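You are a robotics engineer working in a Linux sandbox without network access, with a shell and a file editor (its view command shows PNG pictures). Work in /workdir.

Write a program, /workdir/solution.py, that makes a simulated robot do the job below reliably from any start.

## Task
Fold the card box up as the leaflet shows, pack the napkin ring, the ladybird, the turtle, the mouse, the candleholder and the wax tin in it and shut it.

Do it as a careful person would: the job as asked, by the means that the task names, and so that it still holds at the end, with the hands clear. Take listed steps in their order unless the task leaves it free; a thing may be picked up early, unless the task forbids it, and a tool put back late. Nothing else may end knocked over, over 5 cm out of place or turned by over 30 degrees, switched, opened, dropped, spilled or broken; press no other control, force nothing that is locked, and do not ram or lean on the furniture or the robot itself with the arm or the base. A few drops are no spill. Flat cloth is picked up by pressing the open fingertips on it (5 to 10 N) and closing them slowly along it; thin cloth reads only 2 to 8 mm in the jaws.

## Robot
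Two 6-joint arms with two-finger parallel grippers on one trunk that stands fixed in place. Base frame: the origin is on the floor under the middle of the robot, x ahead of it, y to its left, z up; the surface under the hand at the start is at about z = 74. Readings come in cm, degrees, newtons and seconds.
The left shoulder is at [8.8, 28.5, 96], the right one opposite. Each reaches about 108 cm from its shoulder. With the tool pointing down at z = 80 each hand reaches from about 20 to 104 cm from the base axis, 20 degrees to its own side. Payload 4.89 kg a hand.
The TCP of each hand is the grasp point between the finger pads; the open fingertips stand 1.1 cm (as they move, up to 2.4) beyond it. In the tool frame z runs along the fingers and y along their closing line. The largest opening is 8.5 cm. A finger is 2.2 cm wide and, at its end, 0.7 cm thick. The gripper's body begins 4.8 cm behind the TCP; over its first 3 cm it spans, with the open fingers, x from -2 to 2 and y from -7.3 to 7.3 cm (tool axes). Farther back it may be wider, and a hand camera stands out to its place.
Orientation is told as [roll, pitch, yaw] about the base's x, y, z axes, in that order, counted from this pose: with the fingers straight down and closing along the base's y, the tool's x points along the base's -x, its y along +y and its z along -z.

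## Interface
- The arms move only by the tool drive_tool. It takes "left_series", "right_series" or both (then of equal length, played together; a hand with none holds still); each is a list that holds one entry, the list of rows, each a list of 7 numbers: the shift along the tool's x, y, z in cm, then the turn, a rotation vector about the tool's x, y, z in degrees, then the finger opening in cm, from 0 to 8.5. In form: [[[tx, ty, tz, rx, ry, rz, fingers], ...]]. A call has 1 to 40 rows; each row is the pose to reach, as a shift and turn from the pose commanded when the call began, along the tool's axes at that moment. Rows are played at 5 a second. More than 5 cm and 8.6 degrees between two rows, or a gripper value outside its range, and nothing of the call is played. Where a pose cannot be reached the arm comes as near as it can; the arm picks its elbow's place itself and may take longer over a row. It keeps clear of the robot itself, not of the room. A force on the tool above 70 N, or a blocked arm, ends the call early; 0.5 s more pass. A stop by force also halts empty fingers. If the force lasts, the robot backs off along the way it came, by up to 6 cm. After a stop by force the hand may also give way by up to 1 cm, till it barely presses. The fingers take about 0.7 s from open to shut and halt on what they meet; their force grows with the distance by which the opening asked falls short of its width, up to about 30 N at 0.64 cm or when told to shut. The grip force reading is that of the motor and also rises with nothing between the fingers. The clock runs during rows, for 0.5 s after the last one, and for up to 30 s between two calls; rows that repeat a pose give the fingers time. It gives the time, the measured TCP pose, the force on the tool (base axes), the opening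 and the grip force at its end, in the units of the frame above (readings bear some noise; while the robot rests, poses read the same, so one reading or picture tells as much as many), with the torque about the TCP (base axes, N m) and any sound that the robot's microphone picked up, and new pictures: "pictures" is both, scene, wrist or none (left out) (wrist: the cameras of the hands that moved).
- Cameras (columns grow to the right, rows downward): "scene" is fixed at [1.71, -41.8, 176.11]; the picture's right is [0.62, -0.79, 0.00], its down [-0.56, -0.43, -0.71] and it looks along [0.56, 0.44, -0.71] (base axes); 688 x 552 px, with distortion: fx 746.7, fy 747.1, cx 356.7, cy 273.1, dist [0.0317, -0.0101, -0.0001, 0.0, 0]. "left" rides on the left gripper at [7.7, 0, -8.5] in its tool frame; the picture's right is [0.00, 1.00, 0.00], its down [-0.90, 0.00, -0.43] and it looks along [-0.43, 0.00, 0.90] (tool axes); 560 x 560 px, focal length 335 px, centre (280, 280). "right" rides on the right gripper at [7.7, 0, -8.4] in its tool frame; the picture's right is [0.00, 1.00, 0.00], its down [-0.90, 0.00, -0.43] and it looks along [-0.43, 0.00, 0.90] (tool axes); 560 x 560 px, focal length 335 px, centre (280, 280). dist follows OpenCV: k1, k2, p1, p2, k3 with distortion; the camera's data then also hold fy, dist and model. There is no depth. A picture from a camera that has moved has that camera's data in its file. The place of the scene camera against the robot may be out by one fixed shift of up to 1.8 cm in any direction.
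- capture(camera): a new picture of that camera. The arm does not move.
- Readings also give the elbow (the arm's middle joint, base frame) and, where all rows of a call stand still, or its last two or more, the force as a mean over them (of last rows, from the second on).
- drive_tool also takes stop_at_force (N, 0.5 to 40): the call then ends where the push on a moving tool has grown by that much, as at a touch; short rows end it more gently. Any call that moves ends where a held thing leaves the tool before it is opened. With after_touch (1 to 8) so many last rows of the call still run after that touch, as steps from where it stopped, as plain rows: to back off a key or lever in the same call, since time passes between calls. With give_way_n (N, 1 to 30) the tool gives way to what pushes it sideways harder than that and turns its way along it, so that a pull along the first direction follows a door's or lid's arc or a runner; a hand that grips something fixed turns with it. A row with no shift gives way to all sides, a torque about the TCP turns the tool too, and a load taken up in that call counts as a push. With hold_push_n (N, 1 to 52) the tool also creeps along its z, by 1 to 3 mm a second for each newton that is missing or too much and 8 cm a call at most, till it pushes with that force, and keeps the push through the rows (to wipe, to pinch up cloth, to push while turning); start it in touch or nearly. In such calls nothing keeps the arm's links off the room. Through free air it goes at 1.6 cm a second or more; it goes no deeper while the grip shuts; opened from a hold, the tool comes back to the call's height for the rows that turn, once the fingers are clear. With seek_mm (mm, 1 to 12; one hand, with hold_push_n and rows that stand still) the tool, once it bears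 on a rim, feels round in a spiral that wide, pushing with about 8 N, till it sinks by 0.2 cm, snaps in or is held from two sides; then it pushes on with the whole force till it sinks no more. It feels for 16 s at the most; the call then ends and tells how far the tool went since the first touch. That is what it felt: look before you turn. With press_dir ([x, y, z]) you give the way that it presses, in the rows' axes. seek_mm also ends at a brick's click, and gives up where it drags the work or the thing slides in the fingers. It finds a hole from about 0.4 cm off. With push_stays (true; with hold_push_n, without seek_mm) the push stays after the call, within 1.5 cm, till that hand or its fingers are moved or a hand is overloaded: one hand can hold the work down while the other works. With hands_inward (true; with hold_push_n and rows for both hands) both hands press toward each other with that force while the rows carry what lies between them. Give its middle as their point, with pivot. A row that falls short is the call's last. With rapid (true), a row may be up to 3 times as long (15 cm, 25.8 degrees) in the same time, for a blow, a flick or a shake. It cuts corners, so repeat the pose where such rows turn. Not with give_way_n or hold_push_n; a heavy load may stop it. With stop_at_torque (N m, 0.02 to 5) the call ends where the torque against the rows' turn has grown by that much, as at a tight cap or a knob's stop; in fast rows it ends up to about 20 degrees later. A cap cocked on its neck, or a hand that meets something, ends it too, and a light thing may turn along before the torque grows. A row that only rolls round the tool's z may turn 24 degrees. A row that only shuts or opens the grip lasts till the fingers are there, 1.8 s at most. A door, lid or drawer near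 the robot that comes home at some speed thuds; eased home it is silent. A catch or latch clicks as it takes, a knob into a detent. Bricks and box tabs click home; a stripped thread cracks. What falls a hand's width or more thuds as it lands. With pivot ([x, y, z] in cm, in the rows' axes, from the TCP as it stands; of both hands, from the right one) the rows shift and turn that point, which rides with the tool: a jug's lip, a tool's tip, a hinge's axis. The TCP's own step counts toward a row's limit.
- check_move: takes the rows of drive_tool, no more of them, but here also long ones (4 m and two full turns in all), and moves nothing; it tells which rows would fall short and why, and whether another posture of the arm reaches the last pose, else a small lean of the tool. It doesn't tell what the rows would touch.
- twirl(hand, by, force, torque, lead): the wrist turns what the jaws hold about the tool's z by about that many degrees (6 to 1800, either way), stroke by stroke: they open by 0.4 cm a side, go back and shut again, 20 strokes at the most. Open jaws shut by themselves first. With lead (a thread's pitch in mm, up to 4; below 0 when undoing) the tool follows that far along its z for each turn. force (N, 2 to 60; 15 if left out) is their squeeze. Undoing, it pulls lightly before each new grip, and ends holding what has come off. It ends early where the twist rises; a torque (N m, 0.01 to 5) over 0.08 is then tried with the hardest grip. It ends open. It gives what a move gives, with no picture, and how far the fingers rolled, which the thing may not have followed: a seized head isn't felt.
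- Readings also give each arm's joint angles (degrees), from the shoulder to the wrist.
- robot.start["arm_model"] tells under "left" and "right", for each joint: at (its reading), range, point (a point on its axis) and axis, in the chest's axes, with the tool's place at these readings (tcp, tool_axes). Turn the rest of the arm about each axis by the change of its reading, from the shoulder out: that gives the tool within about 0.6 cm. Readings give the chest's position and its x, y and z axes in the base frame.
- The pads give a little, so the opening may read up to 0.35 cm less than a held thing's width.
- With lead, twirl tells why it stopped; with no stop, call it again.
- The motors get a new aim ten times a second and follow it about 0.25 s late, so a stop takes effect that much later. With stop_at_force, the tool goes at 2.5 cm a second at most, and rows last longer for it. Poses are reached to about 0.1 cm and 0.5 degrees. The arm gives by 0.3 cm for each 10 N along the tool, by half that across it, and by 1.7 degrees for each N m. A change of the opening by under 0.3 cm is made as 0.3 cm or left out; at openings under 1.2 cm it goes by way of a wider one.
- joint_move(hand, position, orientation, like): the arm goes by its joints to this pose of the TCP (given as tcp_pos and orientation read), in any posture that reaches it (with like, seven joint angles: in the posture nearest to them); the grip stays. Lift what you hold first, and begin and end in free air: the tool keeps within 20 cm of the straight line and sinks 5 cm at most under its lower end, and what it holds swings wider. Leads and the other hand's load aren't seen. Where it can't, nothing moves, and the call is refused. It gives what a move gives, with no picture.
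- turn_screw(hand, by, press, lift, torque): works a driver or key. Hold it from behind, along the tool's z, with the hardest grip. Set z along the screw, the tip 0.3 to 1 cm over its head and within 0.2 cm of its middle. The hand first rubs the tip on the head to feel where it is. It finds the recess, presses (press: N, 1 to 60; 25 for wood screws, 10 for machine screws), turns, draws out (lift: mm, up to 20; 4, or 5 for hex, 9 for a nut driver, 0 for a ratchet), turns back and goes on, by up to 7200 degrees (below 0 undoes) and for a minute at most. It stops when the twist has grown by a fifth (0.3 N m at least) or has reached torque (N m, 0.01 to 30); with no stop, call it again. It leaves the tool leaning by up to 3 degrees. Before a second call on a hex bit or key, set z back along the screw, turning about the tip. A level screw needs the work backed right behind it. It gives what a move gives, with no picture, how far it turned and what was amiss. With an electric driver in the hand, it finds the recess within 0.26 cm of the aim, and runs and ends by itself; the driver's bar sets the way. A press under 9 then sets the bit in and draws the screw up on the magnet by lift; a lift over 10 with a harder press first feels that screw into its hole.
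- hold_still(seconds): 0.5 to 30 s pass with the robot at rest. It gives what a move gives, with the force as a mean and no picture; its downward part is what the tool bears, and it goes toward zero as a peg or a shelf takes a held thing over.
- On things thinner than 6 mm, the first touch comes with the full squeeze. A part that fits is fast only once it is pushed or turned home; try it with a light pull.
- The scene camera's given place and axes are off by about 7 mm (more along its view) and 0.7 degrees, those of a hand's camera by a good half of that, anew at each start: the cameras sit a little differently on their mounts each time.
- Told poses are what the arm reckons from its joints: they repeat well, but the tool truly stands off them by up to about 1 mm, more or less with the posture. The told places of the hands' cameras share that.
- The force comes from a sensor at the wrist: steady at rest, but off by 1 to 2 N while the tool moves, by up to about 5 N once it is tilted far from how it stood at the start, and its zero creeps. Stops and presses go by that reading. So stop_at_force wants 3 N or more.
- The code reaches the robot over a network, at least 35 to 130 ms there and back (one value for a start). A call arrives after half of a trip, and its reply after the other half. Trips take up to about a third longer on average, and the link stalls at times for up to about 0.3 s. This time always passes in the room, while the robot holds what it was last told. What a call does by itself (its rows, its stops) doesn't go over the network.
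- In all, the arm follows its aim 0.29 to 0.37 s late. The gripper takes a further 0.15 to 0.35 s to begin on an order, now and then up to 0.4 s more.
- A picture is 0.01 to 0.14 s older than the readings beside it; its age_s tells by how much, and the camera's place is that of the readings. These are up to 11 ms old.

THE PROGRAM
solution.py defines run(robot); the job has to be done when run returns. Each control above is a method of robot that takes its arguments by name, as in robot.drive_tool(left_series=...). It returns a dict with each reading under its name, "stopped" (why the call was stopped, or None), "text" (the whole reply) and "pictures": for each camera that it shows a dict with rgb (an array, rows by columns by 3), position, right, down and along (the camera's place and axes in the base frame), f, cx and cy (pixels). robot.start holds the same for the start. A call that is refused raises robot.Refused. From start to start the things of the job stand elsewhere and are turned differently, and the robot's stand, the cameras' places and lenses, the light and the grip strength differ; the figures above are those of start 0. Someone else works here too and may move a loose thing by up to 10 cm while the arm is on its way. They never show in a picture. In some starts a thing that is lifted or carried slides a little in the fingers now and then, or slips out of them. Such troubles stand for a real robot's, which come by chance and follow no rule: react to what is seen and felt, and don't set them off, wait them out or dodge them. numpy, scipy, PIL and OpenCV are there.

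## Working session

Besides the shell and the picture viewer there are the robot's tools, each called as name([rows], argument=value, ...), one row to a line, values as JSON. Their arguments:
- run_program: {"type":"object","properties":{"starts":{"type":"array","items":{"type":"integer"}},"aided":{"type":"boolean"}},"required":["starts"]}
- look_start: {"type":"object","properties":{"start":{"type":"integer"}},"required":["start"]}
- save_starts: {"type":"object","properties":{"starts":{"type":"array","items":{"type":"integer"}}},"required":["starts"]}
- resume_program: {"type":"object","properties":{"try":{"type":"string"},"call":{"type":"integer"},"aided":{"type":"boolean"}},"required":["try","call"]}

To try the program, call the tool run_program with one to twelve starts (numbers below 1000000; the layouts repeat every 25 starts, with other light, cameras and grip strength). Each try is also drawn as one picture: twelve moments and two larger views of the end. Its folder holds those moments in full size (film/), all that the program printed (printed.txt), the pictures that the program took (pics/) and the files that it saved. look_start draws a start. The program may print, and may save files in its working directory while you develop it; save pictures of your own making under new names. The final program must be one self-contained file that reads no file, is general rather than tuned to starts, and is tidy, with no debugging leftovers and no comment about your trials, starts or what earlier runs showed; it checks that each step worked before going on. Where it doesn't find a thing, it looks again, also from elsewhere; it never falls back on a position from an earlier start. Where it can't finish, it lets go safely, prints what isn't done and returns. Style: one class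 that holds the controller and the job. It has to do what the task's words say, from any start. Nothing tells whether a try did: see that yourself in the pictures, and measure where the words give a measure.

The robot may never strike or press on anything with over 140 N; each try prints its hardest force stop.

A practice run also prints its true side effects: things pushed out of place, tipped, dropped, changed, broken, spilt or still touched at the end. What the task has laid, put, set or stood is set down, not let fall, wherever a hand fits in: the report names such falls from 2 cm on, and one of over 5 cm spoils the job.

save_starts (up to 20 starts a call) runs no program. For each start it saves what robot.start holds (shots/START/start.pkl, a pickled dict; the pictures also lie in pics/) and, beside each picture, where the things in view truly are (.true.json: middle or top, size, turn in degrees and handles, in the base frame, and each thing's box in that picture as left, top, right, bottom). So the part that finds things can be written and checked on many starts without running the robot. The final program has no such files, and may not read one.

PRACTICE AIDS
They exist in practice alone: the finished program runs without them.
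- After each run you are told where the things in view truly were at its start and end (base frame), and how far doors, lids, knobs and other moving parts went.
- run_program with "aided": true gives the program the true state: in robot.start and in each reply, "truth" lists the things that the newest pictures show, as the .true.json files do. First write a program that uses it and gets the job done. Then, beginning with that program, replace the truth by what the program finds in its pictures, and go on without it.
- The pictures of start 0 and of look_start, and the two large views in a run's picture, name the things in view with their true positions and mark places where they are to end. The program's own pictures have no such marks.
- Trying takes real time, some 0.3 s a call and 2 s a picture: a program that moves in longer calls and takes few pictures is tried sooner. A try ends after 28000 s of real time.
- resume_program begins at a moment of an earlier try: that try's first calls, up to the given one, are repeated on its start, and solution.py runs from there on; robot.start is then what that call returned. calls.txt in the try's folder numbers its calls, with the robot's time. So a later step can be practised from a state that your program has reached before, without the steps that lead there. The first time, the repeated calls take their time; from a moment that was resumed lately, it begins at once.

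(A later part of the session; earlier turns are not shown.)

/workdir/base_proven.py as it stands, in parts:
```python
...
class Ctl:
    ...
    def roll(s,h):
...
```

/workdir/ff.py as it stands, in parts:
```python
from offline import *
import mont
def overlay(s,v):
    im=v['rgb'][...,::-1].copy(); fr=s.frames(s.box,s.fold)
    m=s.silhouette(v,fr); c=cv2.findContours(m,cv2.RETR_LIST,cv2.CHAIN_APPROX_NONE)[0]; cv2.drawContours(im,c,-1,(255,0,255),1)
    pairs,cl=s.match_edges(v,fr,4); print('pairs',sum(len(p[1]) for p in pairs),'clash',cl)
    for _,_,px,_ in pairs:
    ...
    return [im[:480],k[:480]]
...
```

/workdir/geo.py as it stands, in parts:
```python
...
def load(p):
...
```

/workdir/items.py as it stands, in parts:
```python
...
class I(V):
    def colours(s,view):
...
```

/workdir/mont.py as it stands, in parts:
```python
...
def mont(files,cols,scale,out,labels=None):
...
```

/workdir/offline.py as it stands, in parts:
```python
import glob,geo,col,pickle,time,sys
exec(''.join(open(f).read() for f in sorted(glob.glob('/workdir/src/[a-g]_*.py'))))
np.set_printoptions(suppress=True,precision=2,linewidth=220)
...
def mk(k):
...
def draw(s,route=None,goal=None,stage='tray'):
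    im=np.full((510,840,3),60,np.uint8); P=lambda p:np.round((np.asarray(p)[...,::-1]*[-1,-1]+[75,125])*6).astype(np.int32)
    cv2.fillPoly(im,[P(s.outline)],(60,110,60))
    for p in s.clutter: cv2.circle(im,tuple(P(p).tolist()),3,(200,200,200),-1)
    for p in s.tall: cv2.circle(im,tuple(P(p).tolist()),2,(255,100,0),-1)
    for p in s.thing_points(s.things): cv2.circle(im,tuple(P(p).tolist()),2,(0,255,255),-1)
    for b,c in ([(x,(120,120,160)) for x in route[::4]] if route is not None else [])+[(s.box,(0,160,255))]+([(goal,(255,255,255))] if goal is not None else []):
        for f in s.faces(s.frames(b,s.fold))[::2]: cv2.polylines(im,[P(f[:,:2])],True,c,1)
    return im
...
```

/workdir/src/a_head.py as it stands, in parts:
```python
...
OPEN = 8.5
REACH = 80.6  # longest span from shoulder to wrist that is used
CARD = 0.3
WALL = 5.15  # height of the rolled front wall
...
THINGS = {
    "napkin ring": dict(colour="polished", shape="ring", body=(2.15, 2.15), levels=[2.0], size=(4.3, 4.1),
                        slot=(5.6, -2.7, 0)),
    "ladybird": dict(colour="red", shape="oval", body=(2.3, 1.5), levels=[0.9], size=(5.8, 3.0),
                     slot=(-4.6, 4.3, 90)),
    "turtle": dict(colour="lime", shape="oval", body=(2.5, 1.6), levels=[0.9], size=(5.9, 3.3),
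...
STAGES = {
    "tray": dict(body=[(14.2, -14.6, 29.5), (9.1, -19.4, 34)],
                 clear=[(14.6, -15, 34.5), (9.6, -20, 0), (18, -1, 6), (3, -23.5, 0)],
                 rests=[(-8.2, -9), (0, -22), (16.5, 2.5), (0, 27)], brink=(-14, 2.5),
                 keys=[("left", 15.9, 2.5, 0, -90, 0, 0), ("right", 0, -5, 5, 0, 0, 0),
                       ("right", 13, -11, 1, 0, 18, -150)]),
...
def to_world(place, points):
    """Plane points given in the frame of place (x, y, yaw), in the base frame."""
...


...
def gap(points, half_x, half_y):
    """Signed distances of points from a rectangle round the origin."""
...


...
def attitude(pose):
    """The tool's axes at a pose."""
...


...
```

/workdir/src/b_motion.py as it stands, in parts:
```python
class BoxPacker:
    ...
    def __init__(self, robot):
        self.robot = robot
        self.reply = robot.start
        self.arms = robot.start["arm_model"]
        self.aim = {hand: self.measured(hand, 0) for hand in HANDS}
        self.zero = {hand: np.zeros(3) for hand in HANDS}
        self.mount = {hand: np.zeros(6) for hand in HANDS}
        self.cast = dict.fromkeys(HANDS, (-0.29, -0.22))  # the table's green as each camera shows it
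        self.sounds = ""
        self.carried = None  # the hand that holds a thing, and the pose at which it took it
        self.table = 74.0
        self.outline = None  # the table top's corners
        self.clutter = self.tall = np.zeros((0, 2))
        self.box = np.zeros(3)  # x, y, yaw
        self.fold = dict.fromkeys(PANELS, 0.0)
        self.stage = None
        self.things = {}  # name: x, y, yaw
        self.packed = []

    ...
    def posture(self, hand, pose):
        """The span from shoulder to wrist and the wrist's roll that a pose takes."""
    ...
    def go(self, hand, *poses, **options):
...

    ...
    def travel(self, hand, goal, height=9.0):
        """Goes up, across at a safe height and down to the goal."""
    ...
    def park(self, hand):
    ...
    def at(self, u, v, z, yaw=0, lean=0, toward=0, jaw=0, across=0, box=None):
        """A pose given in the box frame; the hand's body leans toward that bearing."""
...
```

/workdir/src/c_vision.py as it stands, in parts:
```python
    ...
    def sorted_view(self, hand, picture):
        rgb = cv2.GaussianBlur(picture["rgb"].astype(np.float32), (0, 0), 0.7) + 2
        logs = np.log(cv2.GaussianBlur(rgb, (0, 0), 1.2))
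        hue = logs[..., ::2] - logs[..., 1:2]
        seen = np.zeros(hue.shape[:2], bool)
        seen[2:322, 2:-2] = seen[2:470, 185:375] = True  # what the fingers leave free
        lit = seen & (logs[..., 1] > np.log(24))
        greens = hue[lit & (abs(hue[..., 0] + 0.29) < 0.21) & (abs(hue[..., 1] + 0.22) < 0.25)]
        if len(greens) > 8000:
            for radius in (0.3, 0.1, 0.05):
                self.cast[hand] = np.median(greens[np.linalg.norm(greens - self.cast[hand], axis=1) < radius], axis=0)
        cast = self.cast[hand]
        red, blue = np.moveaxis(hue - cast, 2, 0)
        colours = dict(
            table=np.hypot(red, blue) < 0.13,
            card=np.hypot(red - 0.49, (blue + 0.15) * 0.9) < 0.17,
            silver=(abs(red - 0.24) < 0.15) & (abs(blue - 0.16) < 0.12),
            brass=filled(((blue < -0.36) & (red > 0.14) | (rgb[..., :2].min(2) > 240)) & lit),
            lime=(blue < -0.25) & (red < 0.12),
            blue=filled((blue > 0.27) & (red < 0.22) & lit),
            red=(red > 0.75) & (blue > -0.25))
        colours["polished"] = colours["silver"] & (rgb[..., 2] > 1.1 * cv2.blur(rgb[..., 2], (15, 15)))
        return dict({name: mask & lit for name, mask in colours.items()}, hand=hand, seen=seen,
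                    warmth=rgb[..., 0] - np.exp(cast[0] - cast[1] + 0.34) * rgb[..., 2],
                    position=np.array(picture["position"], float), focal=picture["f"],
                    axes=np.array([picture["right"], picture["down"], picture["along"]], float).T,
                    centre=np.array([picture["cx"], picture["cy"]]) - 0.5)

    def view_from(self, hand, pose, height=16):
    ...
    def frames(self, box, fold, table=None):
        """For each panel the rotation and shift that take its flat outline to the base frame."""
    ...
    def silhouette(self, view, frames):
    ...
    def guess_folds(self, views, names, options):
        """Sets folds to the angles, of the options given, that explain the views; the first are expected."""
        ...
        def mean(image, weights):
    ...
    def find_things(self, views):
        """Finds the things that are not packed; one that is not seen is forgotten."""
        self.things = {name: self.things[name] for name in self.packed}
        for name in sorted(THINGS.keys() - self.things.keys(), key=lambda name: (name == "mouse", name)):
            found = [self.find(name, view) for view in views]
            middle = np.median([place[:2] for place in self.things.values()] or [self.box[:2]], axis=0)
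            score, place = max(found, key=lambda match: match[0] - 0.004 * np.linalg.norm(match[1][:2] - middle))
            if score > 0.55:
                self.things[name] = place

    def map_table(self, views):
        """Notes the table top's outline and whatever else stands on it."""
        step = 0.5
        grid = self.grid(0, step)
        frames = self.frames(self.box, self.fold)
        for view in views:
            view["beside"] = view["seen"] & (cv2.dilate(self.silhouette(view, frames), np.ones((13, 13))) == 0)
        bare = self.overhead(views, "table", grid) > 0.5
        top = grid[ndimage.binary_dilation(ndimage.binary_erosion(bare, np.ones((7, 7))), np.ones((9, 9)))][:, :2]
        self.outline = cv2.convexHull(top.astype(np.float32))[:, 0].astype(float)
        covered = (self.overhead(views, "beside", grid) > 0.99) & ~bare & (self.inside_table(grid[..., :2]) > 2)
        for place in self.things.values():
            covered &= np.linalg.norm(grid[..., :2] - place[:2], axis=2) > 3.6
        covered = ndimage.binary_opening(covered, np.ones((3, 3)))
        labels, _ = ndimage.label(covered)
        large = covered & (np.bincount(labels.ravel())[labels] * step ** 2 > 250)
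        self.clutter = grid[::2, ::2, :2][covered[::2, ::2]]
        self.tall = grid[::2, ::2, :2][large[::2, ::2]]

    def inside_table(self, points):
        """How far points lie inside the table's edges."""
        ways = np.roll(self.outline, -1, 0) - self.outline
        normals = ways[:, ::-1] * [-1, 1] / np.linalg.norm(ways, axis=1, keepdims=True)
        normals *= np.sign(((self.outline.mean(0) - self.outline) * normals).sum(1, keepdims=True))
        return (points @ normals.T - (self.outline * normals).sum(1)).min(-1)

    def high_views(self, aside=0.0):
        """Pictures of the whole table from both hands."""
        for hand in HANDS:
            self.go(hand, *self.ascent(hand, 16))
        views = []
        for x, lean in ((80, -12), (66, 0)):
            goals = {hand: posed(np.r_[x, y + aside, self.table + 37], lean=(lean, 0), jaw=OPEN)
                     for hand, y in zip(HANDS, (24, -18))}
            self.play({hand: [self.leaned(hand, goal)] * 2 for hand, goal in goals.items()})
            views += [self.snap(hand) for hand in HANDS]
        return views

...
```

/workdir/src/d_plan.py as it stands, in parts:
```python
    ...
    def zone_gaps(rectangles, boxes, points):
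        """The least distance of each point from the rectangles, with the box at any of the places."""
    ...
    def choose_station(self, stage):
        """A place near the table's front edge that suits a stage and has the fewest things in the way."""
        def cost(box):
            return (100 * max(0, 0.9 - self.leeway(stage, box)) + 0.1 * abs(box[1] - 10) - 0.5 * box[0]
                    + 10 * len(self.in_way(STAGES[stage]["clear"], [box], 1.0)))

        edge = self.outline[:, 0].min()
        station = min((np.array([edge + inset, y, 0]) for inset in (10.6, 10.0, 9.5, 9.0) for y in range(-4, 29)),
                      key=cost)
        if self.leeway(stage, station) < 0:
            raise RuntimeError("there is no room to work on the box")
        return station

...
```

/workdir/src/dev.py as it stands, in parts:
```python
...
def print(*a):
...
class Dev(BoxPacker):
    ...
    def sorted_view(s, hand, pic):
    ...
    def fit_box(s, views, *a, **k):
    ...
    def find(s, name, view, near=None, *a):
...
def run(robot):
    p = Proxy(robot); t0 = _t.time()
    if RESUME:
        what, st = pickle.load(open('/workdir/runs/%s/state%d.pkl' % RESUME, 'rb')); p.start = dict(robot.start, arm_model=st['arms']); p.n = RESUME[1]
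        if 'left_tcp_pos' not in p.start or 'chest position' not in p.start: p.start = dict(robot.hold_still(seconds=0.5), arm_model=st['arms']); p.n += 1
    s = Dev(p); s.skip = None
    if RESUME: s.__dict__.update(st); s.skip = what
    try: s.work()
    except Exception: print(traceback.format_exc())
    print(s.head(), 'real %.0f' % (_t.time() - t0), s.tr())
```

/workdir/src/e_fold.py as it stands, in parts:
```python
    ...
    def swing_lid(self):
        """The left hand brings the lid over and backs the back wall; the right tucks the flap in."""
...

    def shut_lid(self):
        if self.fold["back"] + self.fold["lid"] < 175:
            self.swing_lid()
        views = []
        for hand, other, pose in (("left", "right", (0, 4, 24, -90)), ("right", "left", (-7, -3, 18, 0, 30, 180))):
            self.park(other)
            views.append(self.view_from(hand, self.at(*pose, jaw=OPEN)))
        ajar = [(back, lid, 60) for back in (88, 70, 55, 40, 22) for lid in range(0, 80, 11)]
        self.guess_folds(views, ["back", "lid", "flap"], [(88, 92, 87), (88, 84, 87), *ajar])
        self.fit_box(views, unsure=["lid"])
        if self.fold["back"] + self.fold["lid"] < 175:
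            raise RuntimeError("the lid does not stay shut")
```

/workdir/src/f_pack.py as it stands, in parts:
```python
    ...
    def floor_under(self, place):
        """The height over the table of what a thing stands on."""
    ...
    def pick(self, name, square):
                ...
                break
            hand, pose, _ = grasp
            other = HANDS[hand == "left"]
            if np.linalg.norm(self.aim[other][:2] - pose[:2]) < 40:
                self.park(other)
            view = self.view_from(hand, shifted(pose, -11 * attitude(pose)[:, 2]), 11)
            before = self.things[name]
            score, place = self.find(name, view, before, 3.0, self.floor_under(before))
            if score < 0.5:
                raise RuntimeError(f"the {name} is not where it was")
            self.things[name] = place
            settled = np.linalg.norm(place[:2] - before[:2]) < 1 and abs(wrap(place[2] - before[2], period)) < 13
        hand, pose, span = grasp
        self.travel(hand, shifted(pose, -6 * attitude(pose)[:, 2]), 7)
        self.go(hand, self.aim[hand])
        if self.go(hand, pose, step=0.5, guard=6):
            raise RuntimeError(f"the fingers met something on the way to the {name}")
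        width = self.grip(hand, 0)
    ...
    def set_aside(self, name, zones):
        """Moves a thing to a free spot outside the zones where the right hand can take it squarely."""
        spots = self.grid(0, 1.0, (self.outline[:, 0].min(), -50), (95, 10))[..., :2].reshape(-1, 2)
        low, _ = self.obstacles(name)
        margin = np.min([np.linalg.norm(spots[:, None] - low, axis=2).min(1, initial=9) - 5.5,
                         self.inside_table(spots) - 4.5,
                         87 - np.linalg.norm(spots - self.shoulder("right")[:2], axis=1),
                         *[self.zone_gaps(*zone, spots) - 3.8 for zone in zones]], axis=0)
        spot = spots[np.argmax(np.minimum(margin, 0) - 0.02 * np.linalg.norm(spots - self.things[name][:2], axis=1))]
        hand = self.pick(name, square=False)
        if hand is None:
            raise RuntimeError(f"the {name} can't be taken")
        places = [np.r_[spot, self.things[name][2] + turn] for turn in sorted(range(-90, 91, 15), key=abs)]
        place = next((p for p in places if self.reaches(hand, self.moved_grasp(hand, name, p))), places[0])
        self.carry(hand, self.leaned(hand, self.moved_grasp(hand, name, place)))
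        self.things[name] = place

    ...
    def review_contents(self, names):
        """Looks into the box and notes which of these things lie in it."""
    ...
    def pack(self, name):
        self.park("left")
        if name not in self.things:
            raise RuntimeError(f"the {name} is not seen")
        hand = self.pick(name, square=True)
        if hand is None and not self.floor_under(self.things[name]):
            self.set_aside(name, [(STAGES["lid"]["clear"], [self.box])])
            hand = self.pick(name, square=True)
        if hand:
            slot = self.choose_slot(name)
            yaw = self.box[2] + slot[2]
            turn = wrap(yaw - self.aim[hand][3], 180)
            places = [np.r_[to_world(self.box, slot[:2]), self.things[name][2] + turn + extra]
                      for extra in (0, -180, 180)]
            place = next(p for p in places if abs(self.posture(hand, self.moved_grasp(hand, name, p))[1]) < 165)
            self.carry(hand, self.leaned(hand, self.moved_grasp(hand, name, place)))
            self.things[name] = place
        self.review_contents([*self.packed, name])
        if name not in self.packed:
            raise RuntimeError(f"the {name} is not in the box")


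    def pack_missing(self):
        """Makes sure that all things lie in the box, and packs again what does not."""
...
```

```bash
cd /workdir && cat > lib.py <<'E'
from ff import *
def state(run,call):
    st=pickle.load(open('runs/%s/%s.pkl'%(run,call),'rb')); st=st[1] if isinstance(st,tuple) and isinstance(st[0],str) else st
    s=mk(0); s.__dict__.update(st); return s
def view(s,run,name):
    p=geo.load('runs/%s/pics/%s.png'%(run,name)); v=s.sorted_view(name.split('_')[1],p); v['rgb']=p['rgb']; return v
E
cat > t1.py <<'E'
from lib import *
s=state('049_start30','state442'); vs=[view(s,'049_start30',n) for n in('524_left','528_right')]
s.fold.update(back=88,lid=92,flap=87); s.box=np.array([68.85,9.8,0]); print({k:round(v) for k,v in s.fold.items()})
for lid in(92,90,88,86,84,80):
    fr=s.frames(s.box,{**s.fold,'lid':lid}); print(lid,[int(np.where(s.silhouette(v,fr),v['table']|v['silver'],v['card']).sum()) for v in vs])
ims=sum([overlay(s,v) for v in vs],[]); mont.mont([i[20:330,100:500] for i in ims],2,1.7,'v/a.png')
E
python3 t1.py
```

```text
{'floor': 0, 'front': 89, 'rim': 79, 'inner': 97, 'back': 88, 'lid': 92, 'flap': 87, 'near side': 90, 'near front ear': 88, 'near back ear': 90, 'near wing': 91, 'far side': 90, 'far front ear': 82, 'far back ear': 89, 'far wing': 91}
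92 [237, 2125]
90 [237, 2161]
88 [234, 2491]
86 [239, 2984]
84 [641, 3413]
80 [2150, 4388]
pairs 136 clash 1
pairs 163 clash 0
```

View /workdir/v/a.png

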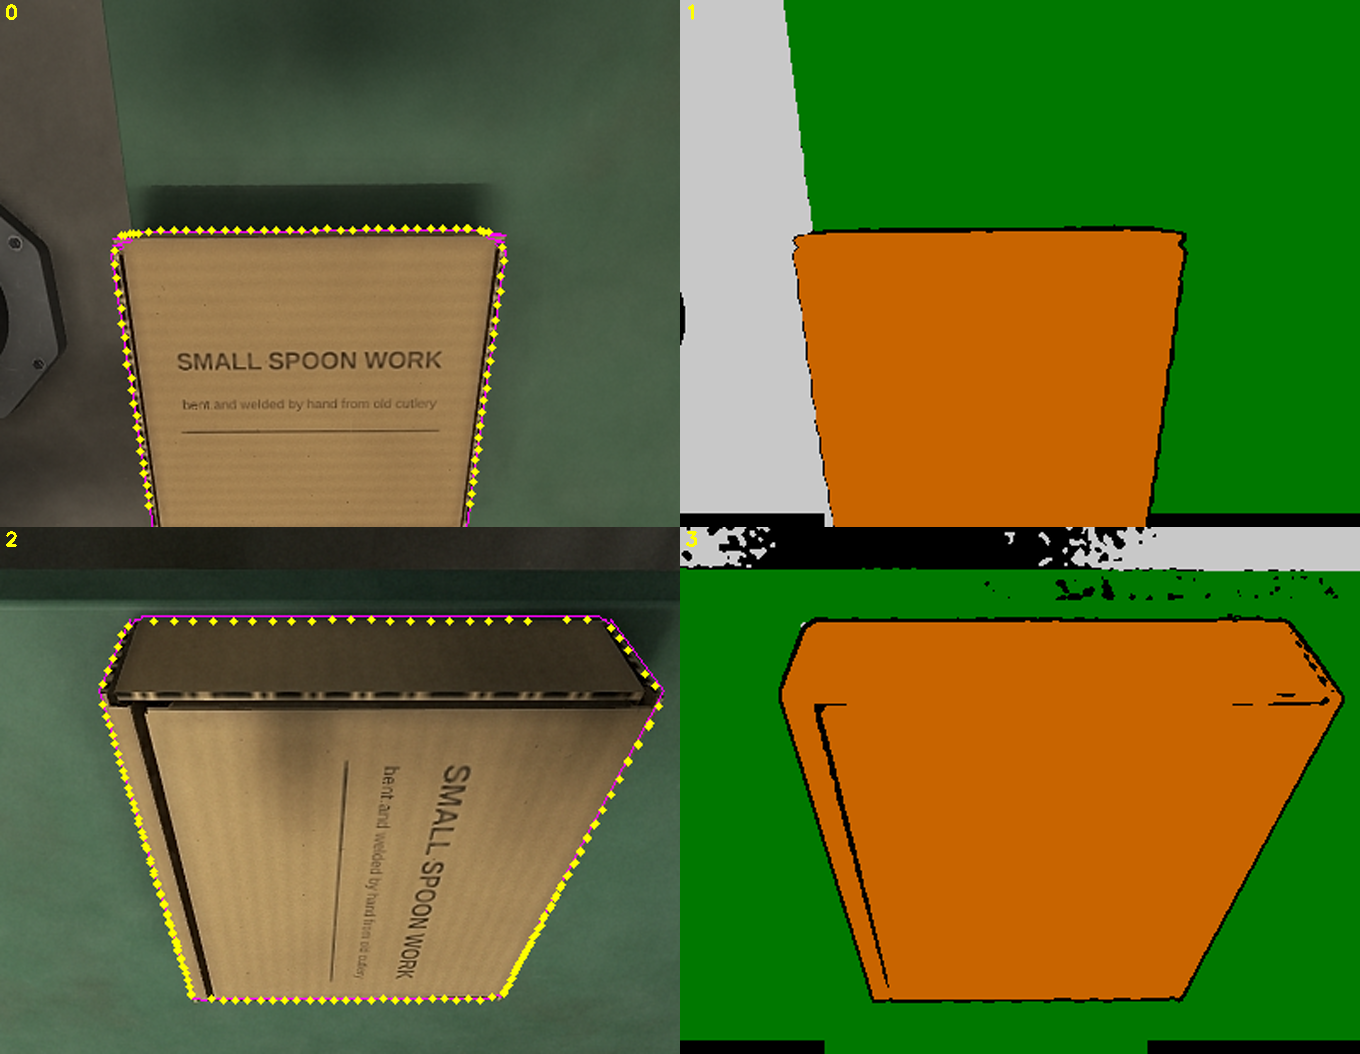

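```bash
cd /workdir && grep -E "survey" runs/049_start3[67]/log.txt | cut -c1-170; cat > t1.py <<'E'
from lib import *
import glob
ims=[]
for run,stage in(('049_start36','lid'),('049_start37','tray')):
    fs=sorted(glob.glob('runs/%s/survey*.pkl'%run),key=lambda f:int(f.split('survey')[1][:-4]))
    for f in (fs[0],fs[-1]):
        s=state(run,f.split('/')[-1][:-4]); needs=STAGES[stage]; print(f,s.box)
        edge=s.outline[:,0].min()
        for box in [s.box]+[np.array([edge+i,y,0]) for i in(10.6,9.5,9) for y in (4,10,16)]:
            print('  ',box,s.inside_table(to_world(box,needs['rests'])),'%.1f'%(abs(s.inside_table(to_world(box,needs['brink'])))-0.9),np.array([REACH+0.7-s.posture(h,s.at(*k,box=box))[0] for h,*k in needs['keys']]),'%.1f'%s.zone_gaps(needs['clear'],[box],s.clutter).min(initial=9)) if f==fs[-1] else 0
        ims.append(draw(s))
mont.mont(ims,2,0.8,'v/a.png')
E
python3 t1.py
```

```text
runs/049_start36/log.txt:   #35 t54 survey [ 79.28   1.2  -15.13] edge 63.5 c(93,-21) l(102,-22) n(91,-38) t(100,-31) w(84,-23) m(78,-34)
runs/049_start36/log.txt:   #58 t94 survey [75.48  7.92 -3.51] edge 63.5 c(93,-21) l(102,-22) n(91,-38) t(100,-31) w(84,-23) m(78,-34)
runs/049_start36/log.txt:   #190 t390 survey [75.31  7.99 -3.65] edge 63.5 c(93,-21) l(102,-22) n(91,-38) t(100,-31) w(84,-23) m(78,-34)
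runs/049_start36/log.txt:   #205 t417 survey [74.07  9.99 -0.1 ] edge 63.5 c(93,-21) l(102,-22) n(91,-38) t(100,-31) w(84,-23) m(78,-34)
runs/049_start36/log.txt:   #217 t431 survey [74.07  9.99 -0.11] edge 63.5 c(93,-21) l(102,-22) n(91,-38) t(100,-31) w(84,-23) m(78,-34)
runs/049_start36/log.txt:   #229 t445 survey [74.06  9.99 -0.1 ] edge 63.5 c(93,-21) l(102,-22) n(91,-38) t(100,-31) w(84,-23) m(78,-34)
runs/049_start37/log.txt:   #35 t56 survey [80.28  9.15 -0.83] edge 68.0 c(74,-24) l(83,-25) n(84,-16) t(103,-0) w(110,-24) m(92,-23)
runs/049_start37/log.txt:   #57 t94 survey [78.2  15.34  0.11] edge 68.0 c(74,-24) l(83,-25) n(84,-16) t(103,-1) w(110,-24) m(92,-23)
runs/049_start37/log.txt:   #69 t109 survey [78.19 15.34  0.11] edge 68.0 c(74,-24) l(83,-25) n(84,-16) t(103,-0) w(110,-24) m(92,-23)
runs/049_start37/log.txt:   #81 t123 survey [78.19 15.36  0.13] edge 68.0 c(74,-24) l(83,-25) n(84,-16) t(103,-0) w(110,-24) m(92,-23)
runs/049_start36/survey35.pkl [ 79.28   1.2  -15.13]
runs/049_start36/survey229.pkl [74.06  9.99 -0.1 ]
   [74.06  9.99 -0.1 ] [  2.35 -10.43  12.52  -6.3 ] 12.9 [9.   2.18 1.92] 9.0
   [74.1  4.   0. ] [ 2.4  -8.24 14.71 -4.12] 10.7 [8.17 5.91 5.39] 9.0
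   [74.1 10.   0. ] [  2.4  -10.45  12.5   -6.33] 12.9 [9.01 2.15 1.88] 9.0
   [74.1 16.   0. ] [  0.21 -12.65   7.5   -8.54] 15.1 [ 9.41 -1.86 -1.89] 9.0
   [73.  4.  0.] [ 1.3  -9.26 13.68 -5.14] 11.7 [9.27 6.8  6.31] 9.0
   [73. 10.  0.] [  1.3  -11.47  11.48  -7.35] 13.9 [10.11  3.    2.76] 9.0
   [73. 16.  0.] [ -0.81 -13.68   7.5   -9.56] 16.1 [10.52 -1.04 -1.04] 9.0
   [72.5  4.   0. ] [ 0.8  -9.73 13.22 -5.61] 12.2 [9.76 7.21 6.73] 9.0
   [72.5 10.   0. ] [  0.8  -11.94  11.01  -7.82] 14.4 [10.61  3.39  3.16] 9.0
   [72.5 16.   0. ] [ -1.28 -14.14   7.5  -10.02] 16.6 [11.02 -0.67 -0.66] 9.0
runs/049_start37/survey35.pkl [80.28  9.15 -0.83]
runs/049_start37/survey81.pkl [78.19 15.36  0.13]
   [78.19 15.36  0.13] [-1.05 10.23 19.01 -4.13] 9.2 [0.84 2.54 3.04] 9.0
   [78.6  4.   0. ] [ 2.4  10.6  22.84 -0.27] 5.3 [-3.23  8.37  7.58] 9.0
   [78.6 10.   0. ] [ 0.94 10.6  21.03 -2.07] 7.2 [-1.15  5.25  5.16] 9.0
   [78.6 16.   0. ] [-0.87 10.6  19.23 -3.87] 9.0 [0.59 1.83 2.4 ] 9.0
   [77.5  4.   0. ] [ 1.3   9.5  21.79 -1.31] 6.4 [-2.2   9.33  8.61] 9.0
   [77.5 10.   0. ] [-0.11  9.5  19.99 -3.12] 8.2 [-0.1   6.18  6.16] 9.0
   [77.5 16.   0. ] [-1.92  9.5  18.18 -4.92] 10.0 [1.66 2.72 3.37] 9.0
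   [77.  4.  0.] [ 0.8   9.   21.31 -1.79] 6.9 [-1.74  9.77  9.08] 9.0
   [77. 10.  0.] [-0.59  9.   19.51 -3.6 ] 8.7 [0.38 6.59 6.62] 9.0
   [77. 16.  0.] [-2.39  9.   17.7  -5.4 ] 10.5 [2.15 3.13 3.81] 9.0
```

View /workdir/v/a.png

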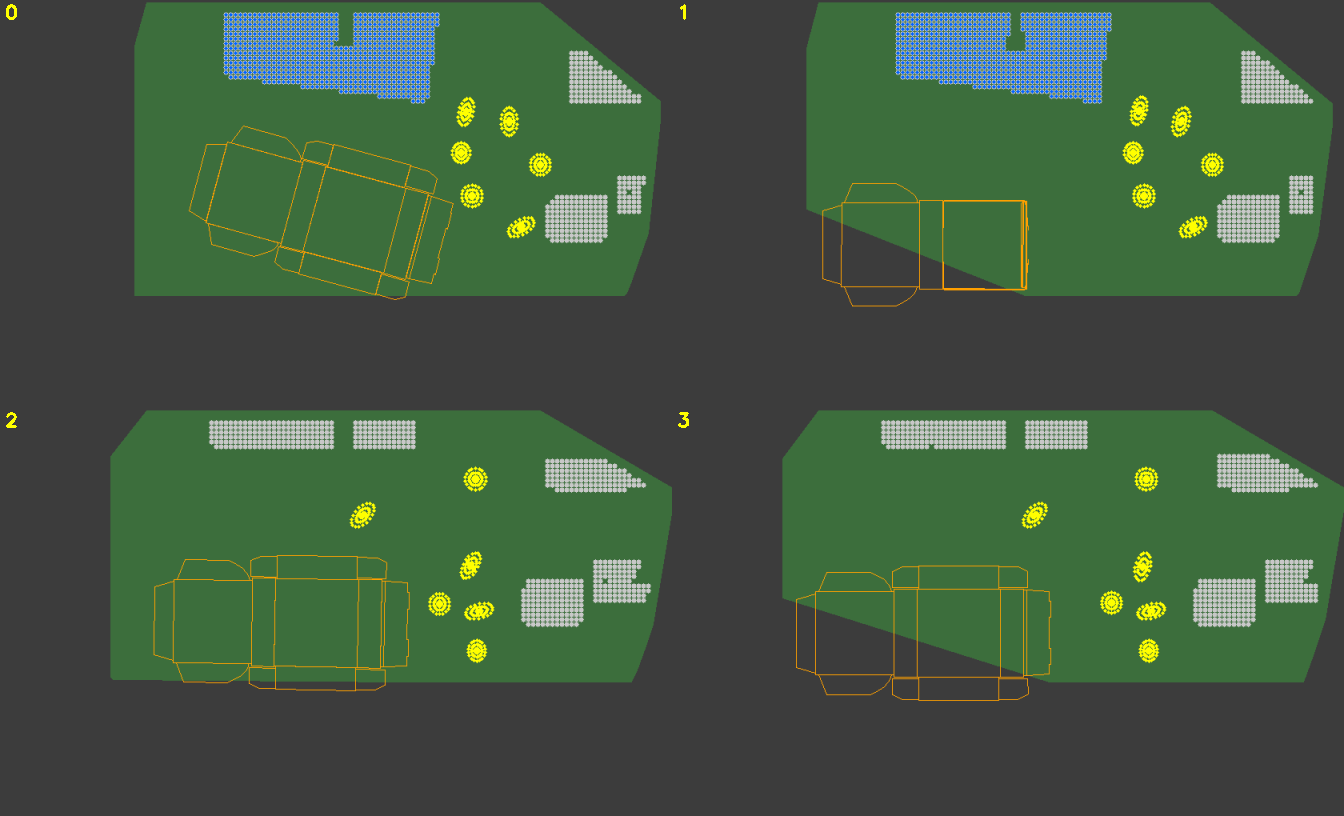

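```bash
cd /workdir && cat > ed.py <<'E'
import glob
def sub(old,new,n=1):
    hits=[f for f in glob.glob('/workdir/src/*.py') if old in open(f).read()]
    assert len(hits)==1,(hits,old)
    s=open(hits[0]).read(); assert s.count(old)==n,(s.count(old),old)
    open(hits[0],'w').write(s.replace(old,new))
def between(a,b,new):
    hits=[f for f in glob.glob('/workdir/src/[a-g]_*.py') if a in open(f).read()]
    assert len(hits)==1,(hits,a)
    s=open(hits[0]).read(); i=s.index(a); j=s.index(b,i+len(a)) if b else len(s)
    open(hits[0],'w').write(s[:i]+new+s[j:])
E
python3 - <<'E'
from ed import *
sub('lit = seen & (logs[..., 1] > np.log(24))','lit = seen & (logs.max(2) > np.log(25))')
sub("self.outline = None  # the table top's corners","self.outline = None  # the table top's least and greatest x and y")
sub('self.outline = cv2.convexHull(top.astype(np.float32))[:, 0].astype(float)','self.outline = np.array([top.min(0), top.max(0)])')
between('        ways = np.roll(self.outline, -1, 0)','\n    def high_views','        return -gap(points - self.outline.mean(0), *np.ptp(self.outline, axis=0) / 2)\n')
sub('''        edge = self.outline[:, 0].min()
''','''        edge = self.outline[0, 0]
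''')
sub('(self.outline[:, 0].min(), -50)','(self.outline[0, 0], -50)')
sub('''                self.things[name] = place

    def map_table''','''                self.things[name] = place
                if self.fold["inner"] > 80 and self.floor_under(place):
                    self.packed.append(name)

    def map_table''')
between('    def shut_lid(self):',None,'''    def shut_lid(self):
        if self.fold["back"] + self.fold["lid"] < 165:
            self.swing_lid()
        else:
            self.travel("right", self.at(0, -6.5, 10, 0, 15, -90), 14)
            self.go("right", *[self.at(0, -6.5, WALL - 0.1, 0, 15, -90)] * 5, step=0.3)
        views = []
        for hand, other, pose in (("left", "right", (0, 4, 24, -90)), ("right", "left", (-7, -3, 18, 0, 30, 180))):
            self.park(other)
            views.append(self.view_from(hand, self.at(*pose, jaw=OPEN)))
        options = [(88, lid, 87) for lid in (92, 88, 84, 80)]
        options += [(back, lid, 60) for back in (88, 70, 55, 40, 22) for lid in range(0, 70, 11)]
        self.guess_folds(views, ["back", "lid", "flap"], options)
        self.fit_box(views)
        self.guess_folds(views, ["back", "lid", "flap"], options)
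        if self.fold["back"] + self.fold["lid"] < 179:
            raise RuntimeError("the lid does not stay shut")
''')
sub('''is not in the box")


''','''is not in the box")

''')
E
sed -i 's/cv2.fillPoly(im,\[P(s.outline)\],(60,110,60))/cv2.rectangle(im,*[tuple(p.tolist()) for p in P(np.array([s.outline.min(0),s.outline.max(0)]))],(60,110,60),-1)/' offline.py
cat > t1.py <<'E'
from lib import *
import glob,re
for run in ('049_start27','049_start30','049_start31','049_start44','049_start45'):
    st=sorted(glob.glob('runs/%s/state*.pkl'%run),key=lambda f:int(re.findall(r'state(\d+)',f)[0]))[-1]
    s=state(run,st.split('/')[-1][:-4]); pics=[f.split('/')[-1][:-4] for f in sorted(glob.glob('runs/%s/pics/*.png'%run)) if 'scene' not in f][-2:]
    vs=[view(s,run,n) for n in pics]; s.fold.update(back=88,lid=92,flap=87)
    options = [(88, lid, 87) for lid in (92, 88, 84, 80)]+[(back, lid, 60) for back in (88, 70, 55, 40, 22) for lid in range(0, 70, 11)]
    s.guess_folds(vs,["back","lid","flap"],options); a=s.fold['lid']; s.fit_box(vs); s.guess_folds(vs,["back","lid","flap"],options)
    print(run,pics,a,s.fold['lid'],[sum(int(np.where(s.silhouette(v,s.frames(s.box,{**s.fold,'lid':lid})),v['table']|v['silver'],v['card']).sum()) for v in vs) for lid in(92,88,84)])
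s=state('049_start29','state347'); 
for n in ('396_right','421_right'):
    v=view(s,'049_start29',n); print([(k,round(float(s.find(k,v,s.box,8.0,CARD)[0]),2)) for k in THINGS])
E
python3 t1.py
```

```text
049_start27 ['561_left', '565_right'] 92.0 92.0 [3044, 3577, 4812]
049_start30 ['565_left', '569_right'] 92.0 92.0 [1901, 2385, 3352]
049_start31 ['639_left', '643_right'] 92.0 92.0 [4378, 4973, 5966]
049_start44 ['599_left', '603_right'] 92.0 92.0 [3110, 3704, 4828]
049_start45 ['674_left', '678_right'] 92.0 92.0 [2695, 3176, 4305]
[('napkin ring', 0.93), ('ladybird', 0.91), ('turtle', 0.94), ('mouse', 0.11), ('candleholder', 0.28), ('wax tin', 0.0)]
[('napkin ring', 0.0), ('ladybird', 0.9), ('turtle', 0.94), ('mouse', 0.0), ('candleholder', 0.32), ('wax tin', 0.0)]
```

```bash
cd /workdir && cat > t2.py <<'E'
from lib import *
import glob,re,json
for run in sys.argv[1:]:
    sts=sorted(glob.glob('runs/%s/state*.pkl'%run),key=lambda f:int(re.findall(r'state(\d+)',f)[0]))
    s=state(run,sts[-1].split('/')[-1][:-4]); p=s.at(4,0,19,0,jaw=OPEN); cam=p[:3]+attitude(p)@[7.7,0,-8.4]; rows=[]; s.things={}
    for f in sorted(glob.glob('runs/%s/pics/*right.json'%run)):
        if np.linalg.norm(np.array(json.load(open(f))['position'])-cam)<2:
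            v=view(s,run,f.split('/')[-1][:-5]); rows.append([s.find(k,v,s.box,8.0,CARD)[0] for k in THINGS]); last=f
    print(run,last[-14:],' | '.join(' '.join('%2.0f'%(100*x) for x in col_) for col_ in np.array(rows[:6]).T))
E
python3 t2.py 049_start27 049_start30 049_start31 049_start44 049_start45 044_start0 044_start9 044_start16
```

```text
049_start27 491_right.json 88 89 93 91 92 92 |  0 92 90 91 91 91 |  0  0 93 93 91 91 | 14 14 16 48 49 58 |  5  2 74 73 96 95 |  0  0  0  0  0 95
049_start30 495_right.json 94 95 94 93 94 95 |  0 91 92 92 91 92 |  0  0 93 93 92 92 | 13 13 14 60 60 64 |  3  1 76 76 96 96 |  0  0  0  0  0 95
049_start31 519_right.json 93 93 94 94 94 93 |  0 92 91 93 92 91 |  0  0 93 93 91 92 | 15 15 16 58 58 62 |  9 18 76 76 97 97 |  0  0  0  0  0 86
049_start44 570_right.json 94 92 95 93 95 94 |  0 93 90 91 93 91 |  0  0 94 94 93 94 | 16 15 17 56 56 62 |  7 15 74 73 96 94 |  0  0  0  0  0 87
049_start45 554_right.json 93 94 94 94 95 95 |  0 92 92 93 93 91 |  0  0 93 93 90 90 | 16 15 16 60 61 65 | 33 23 75 75 93 93 |  0  0  0  0  0 95
044_start0 540_right.json 95 93 94 94 95 94 |  0 93 93 93 93 93 |  0  0 93 94 92 92 | 15 16 16 62 63 62 |  0  0 59 72 96 97 |  0  0  0  0  0 96
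044_start9 477_right.json 89 92 93 86 92 90 |  0 93 94 93 93 94 |  0  0 94 94 93 94 | 14 13 13 60 59 64 | 14 20 75 75 96 96 |  0  0  0  0  0 95
044_start16 504_right.json 95 93 93 94 95 95 |  0 94 92 92 94 94 |  0  0 94 94 92 92 | 15 14 15 58 56 61 | 22  5 75 75 95 96 |  0  0  0  0  0 96
```

```bash
cd /workdir && python3 - <<'E'
from ed import *
sub('''        colours["polished"]''','''        colours["brass"] &= ~colours["lime"]
        colours["polished"]''')
sub('''        if name not in self.things:
            raise RuntimeError(f"the {name} is not seen")
''','''        if name not in self.things:
            self.review_contents([name])
            if name not in self.things:
                raise RuntimeError(f"the {name} is not seen")
''')
sub('''            if score < 0.5:
''','''            if score < (0.35 if self.floor_under(before) else 0.5):
''')
E
python3 t2.py 049_start27 049_start45; TRIES=3 ./mk dev 1 ""
```

```text
049_start27 491_right.json 88 89 93 91 92 92 |  0 92 90 91 91 91 |  0  0 93 93 91 91 | 14 14 16 48 49 58 |  5  2  2  0 96 95 |  0  0  0  0  0 95
049_start45 554_right.json 93 94 94 94 95 95 |  0 92 92 93 93 91 |  0  0 93 93 90 90 | 16 15 16 60 61 65 | 33 23 22 23 94 94 |  0  0  0  0  0 95
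1421 solution.py
```

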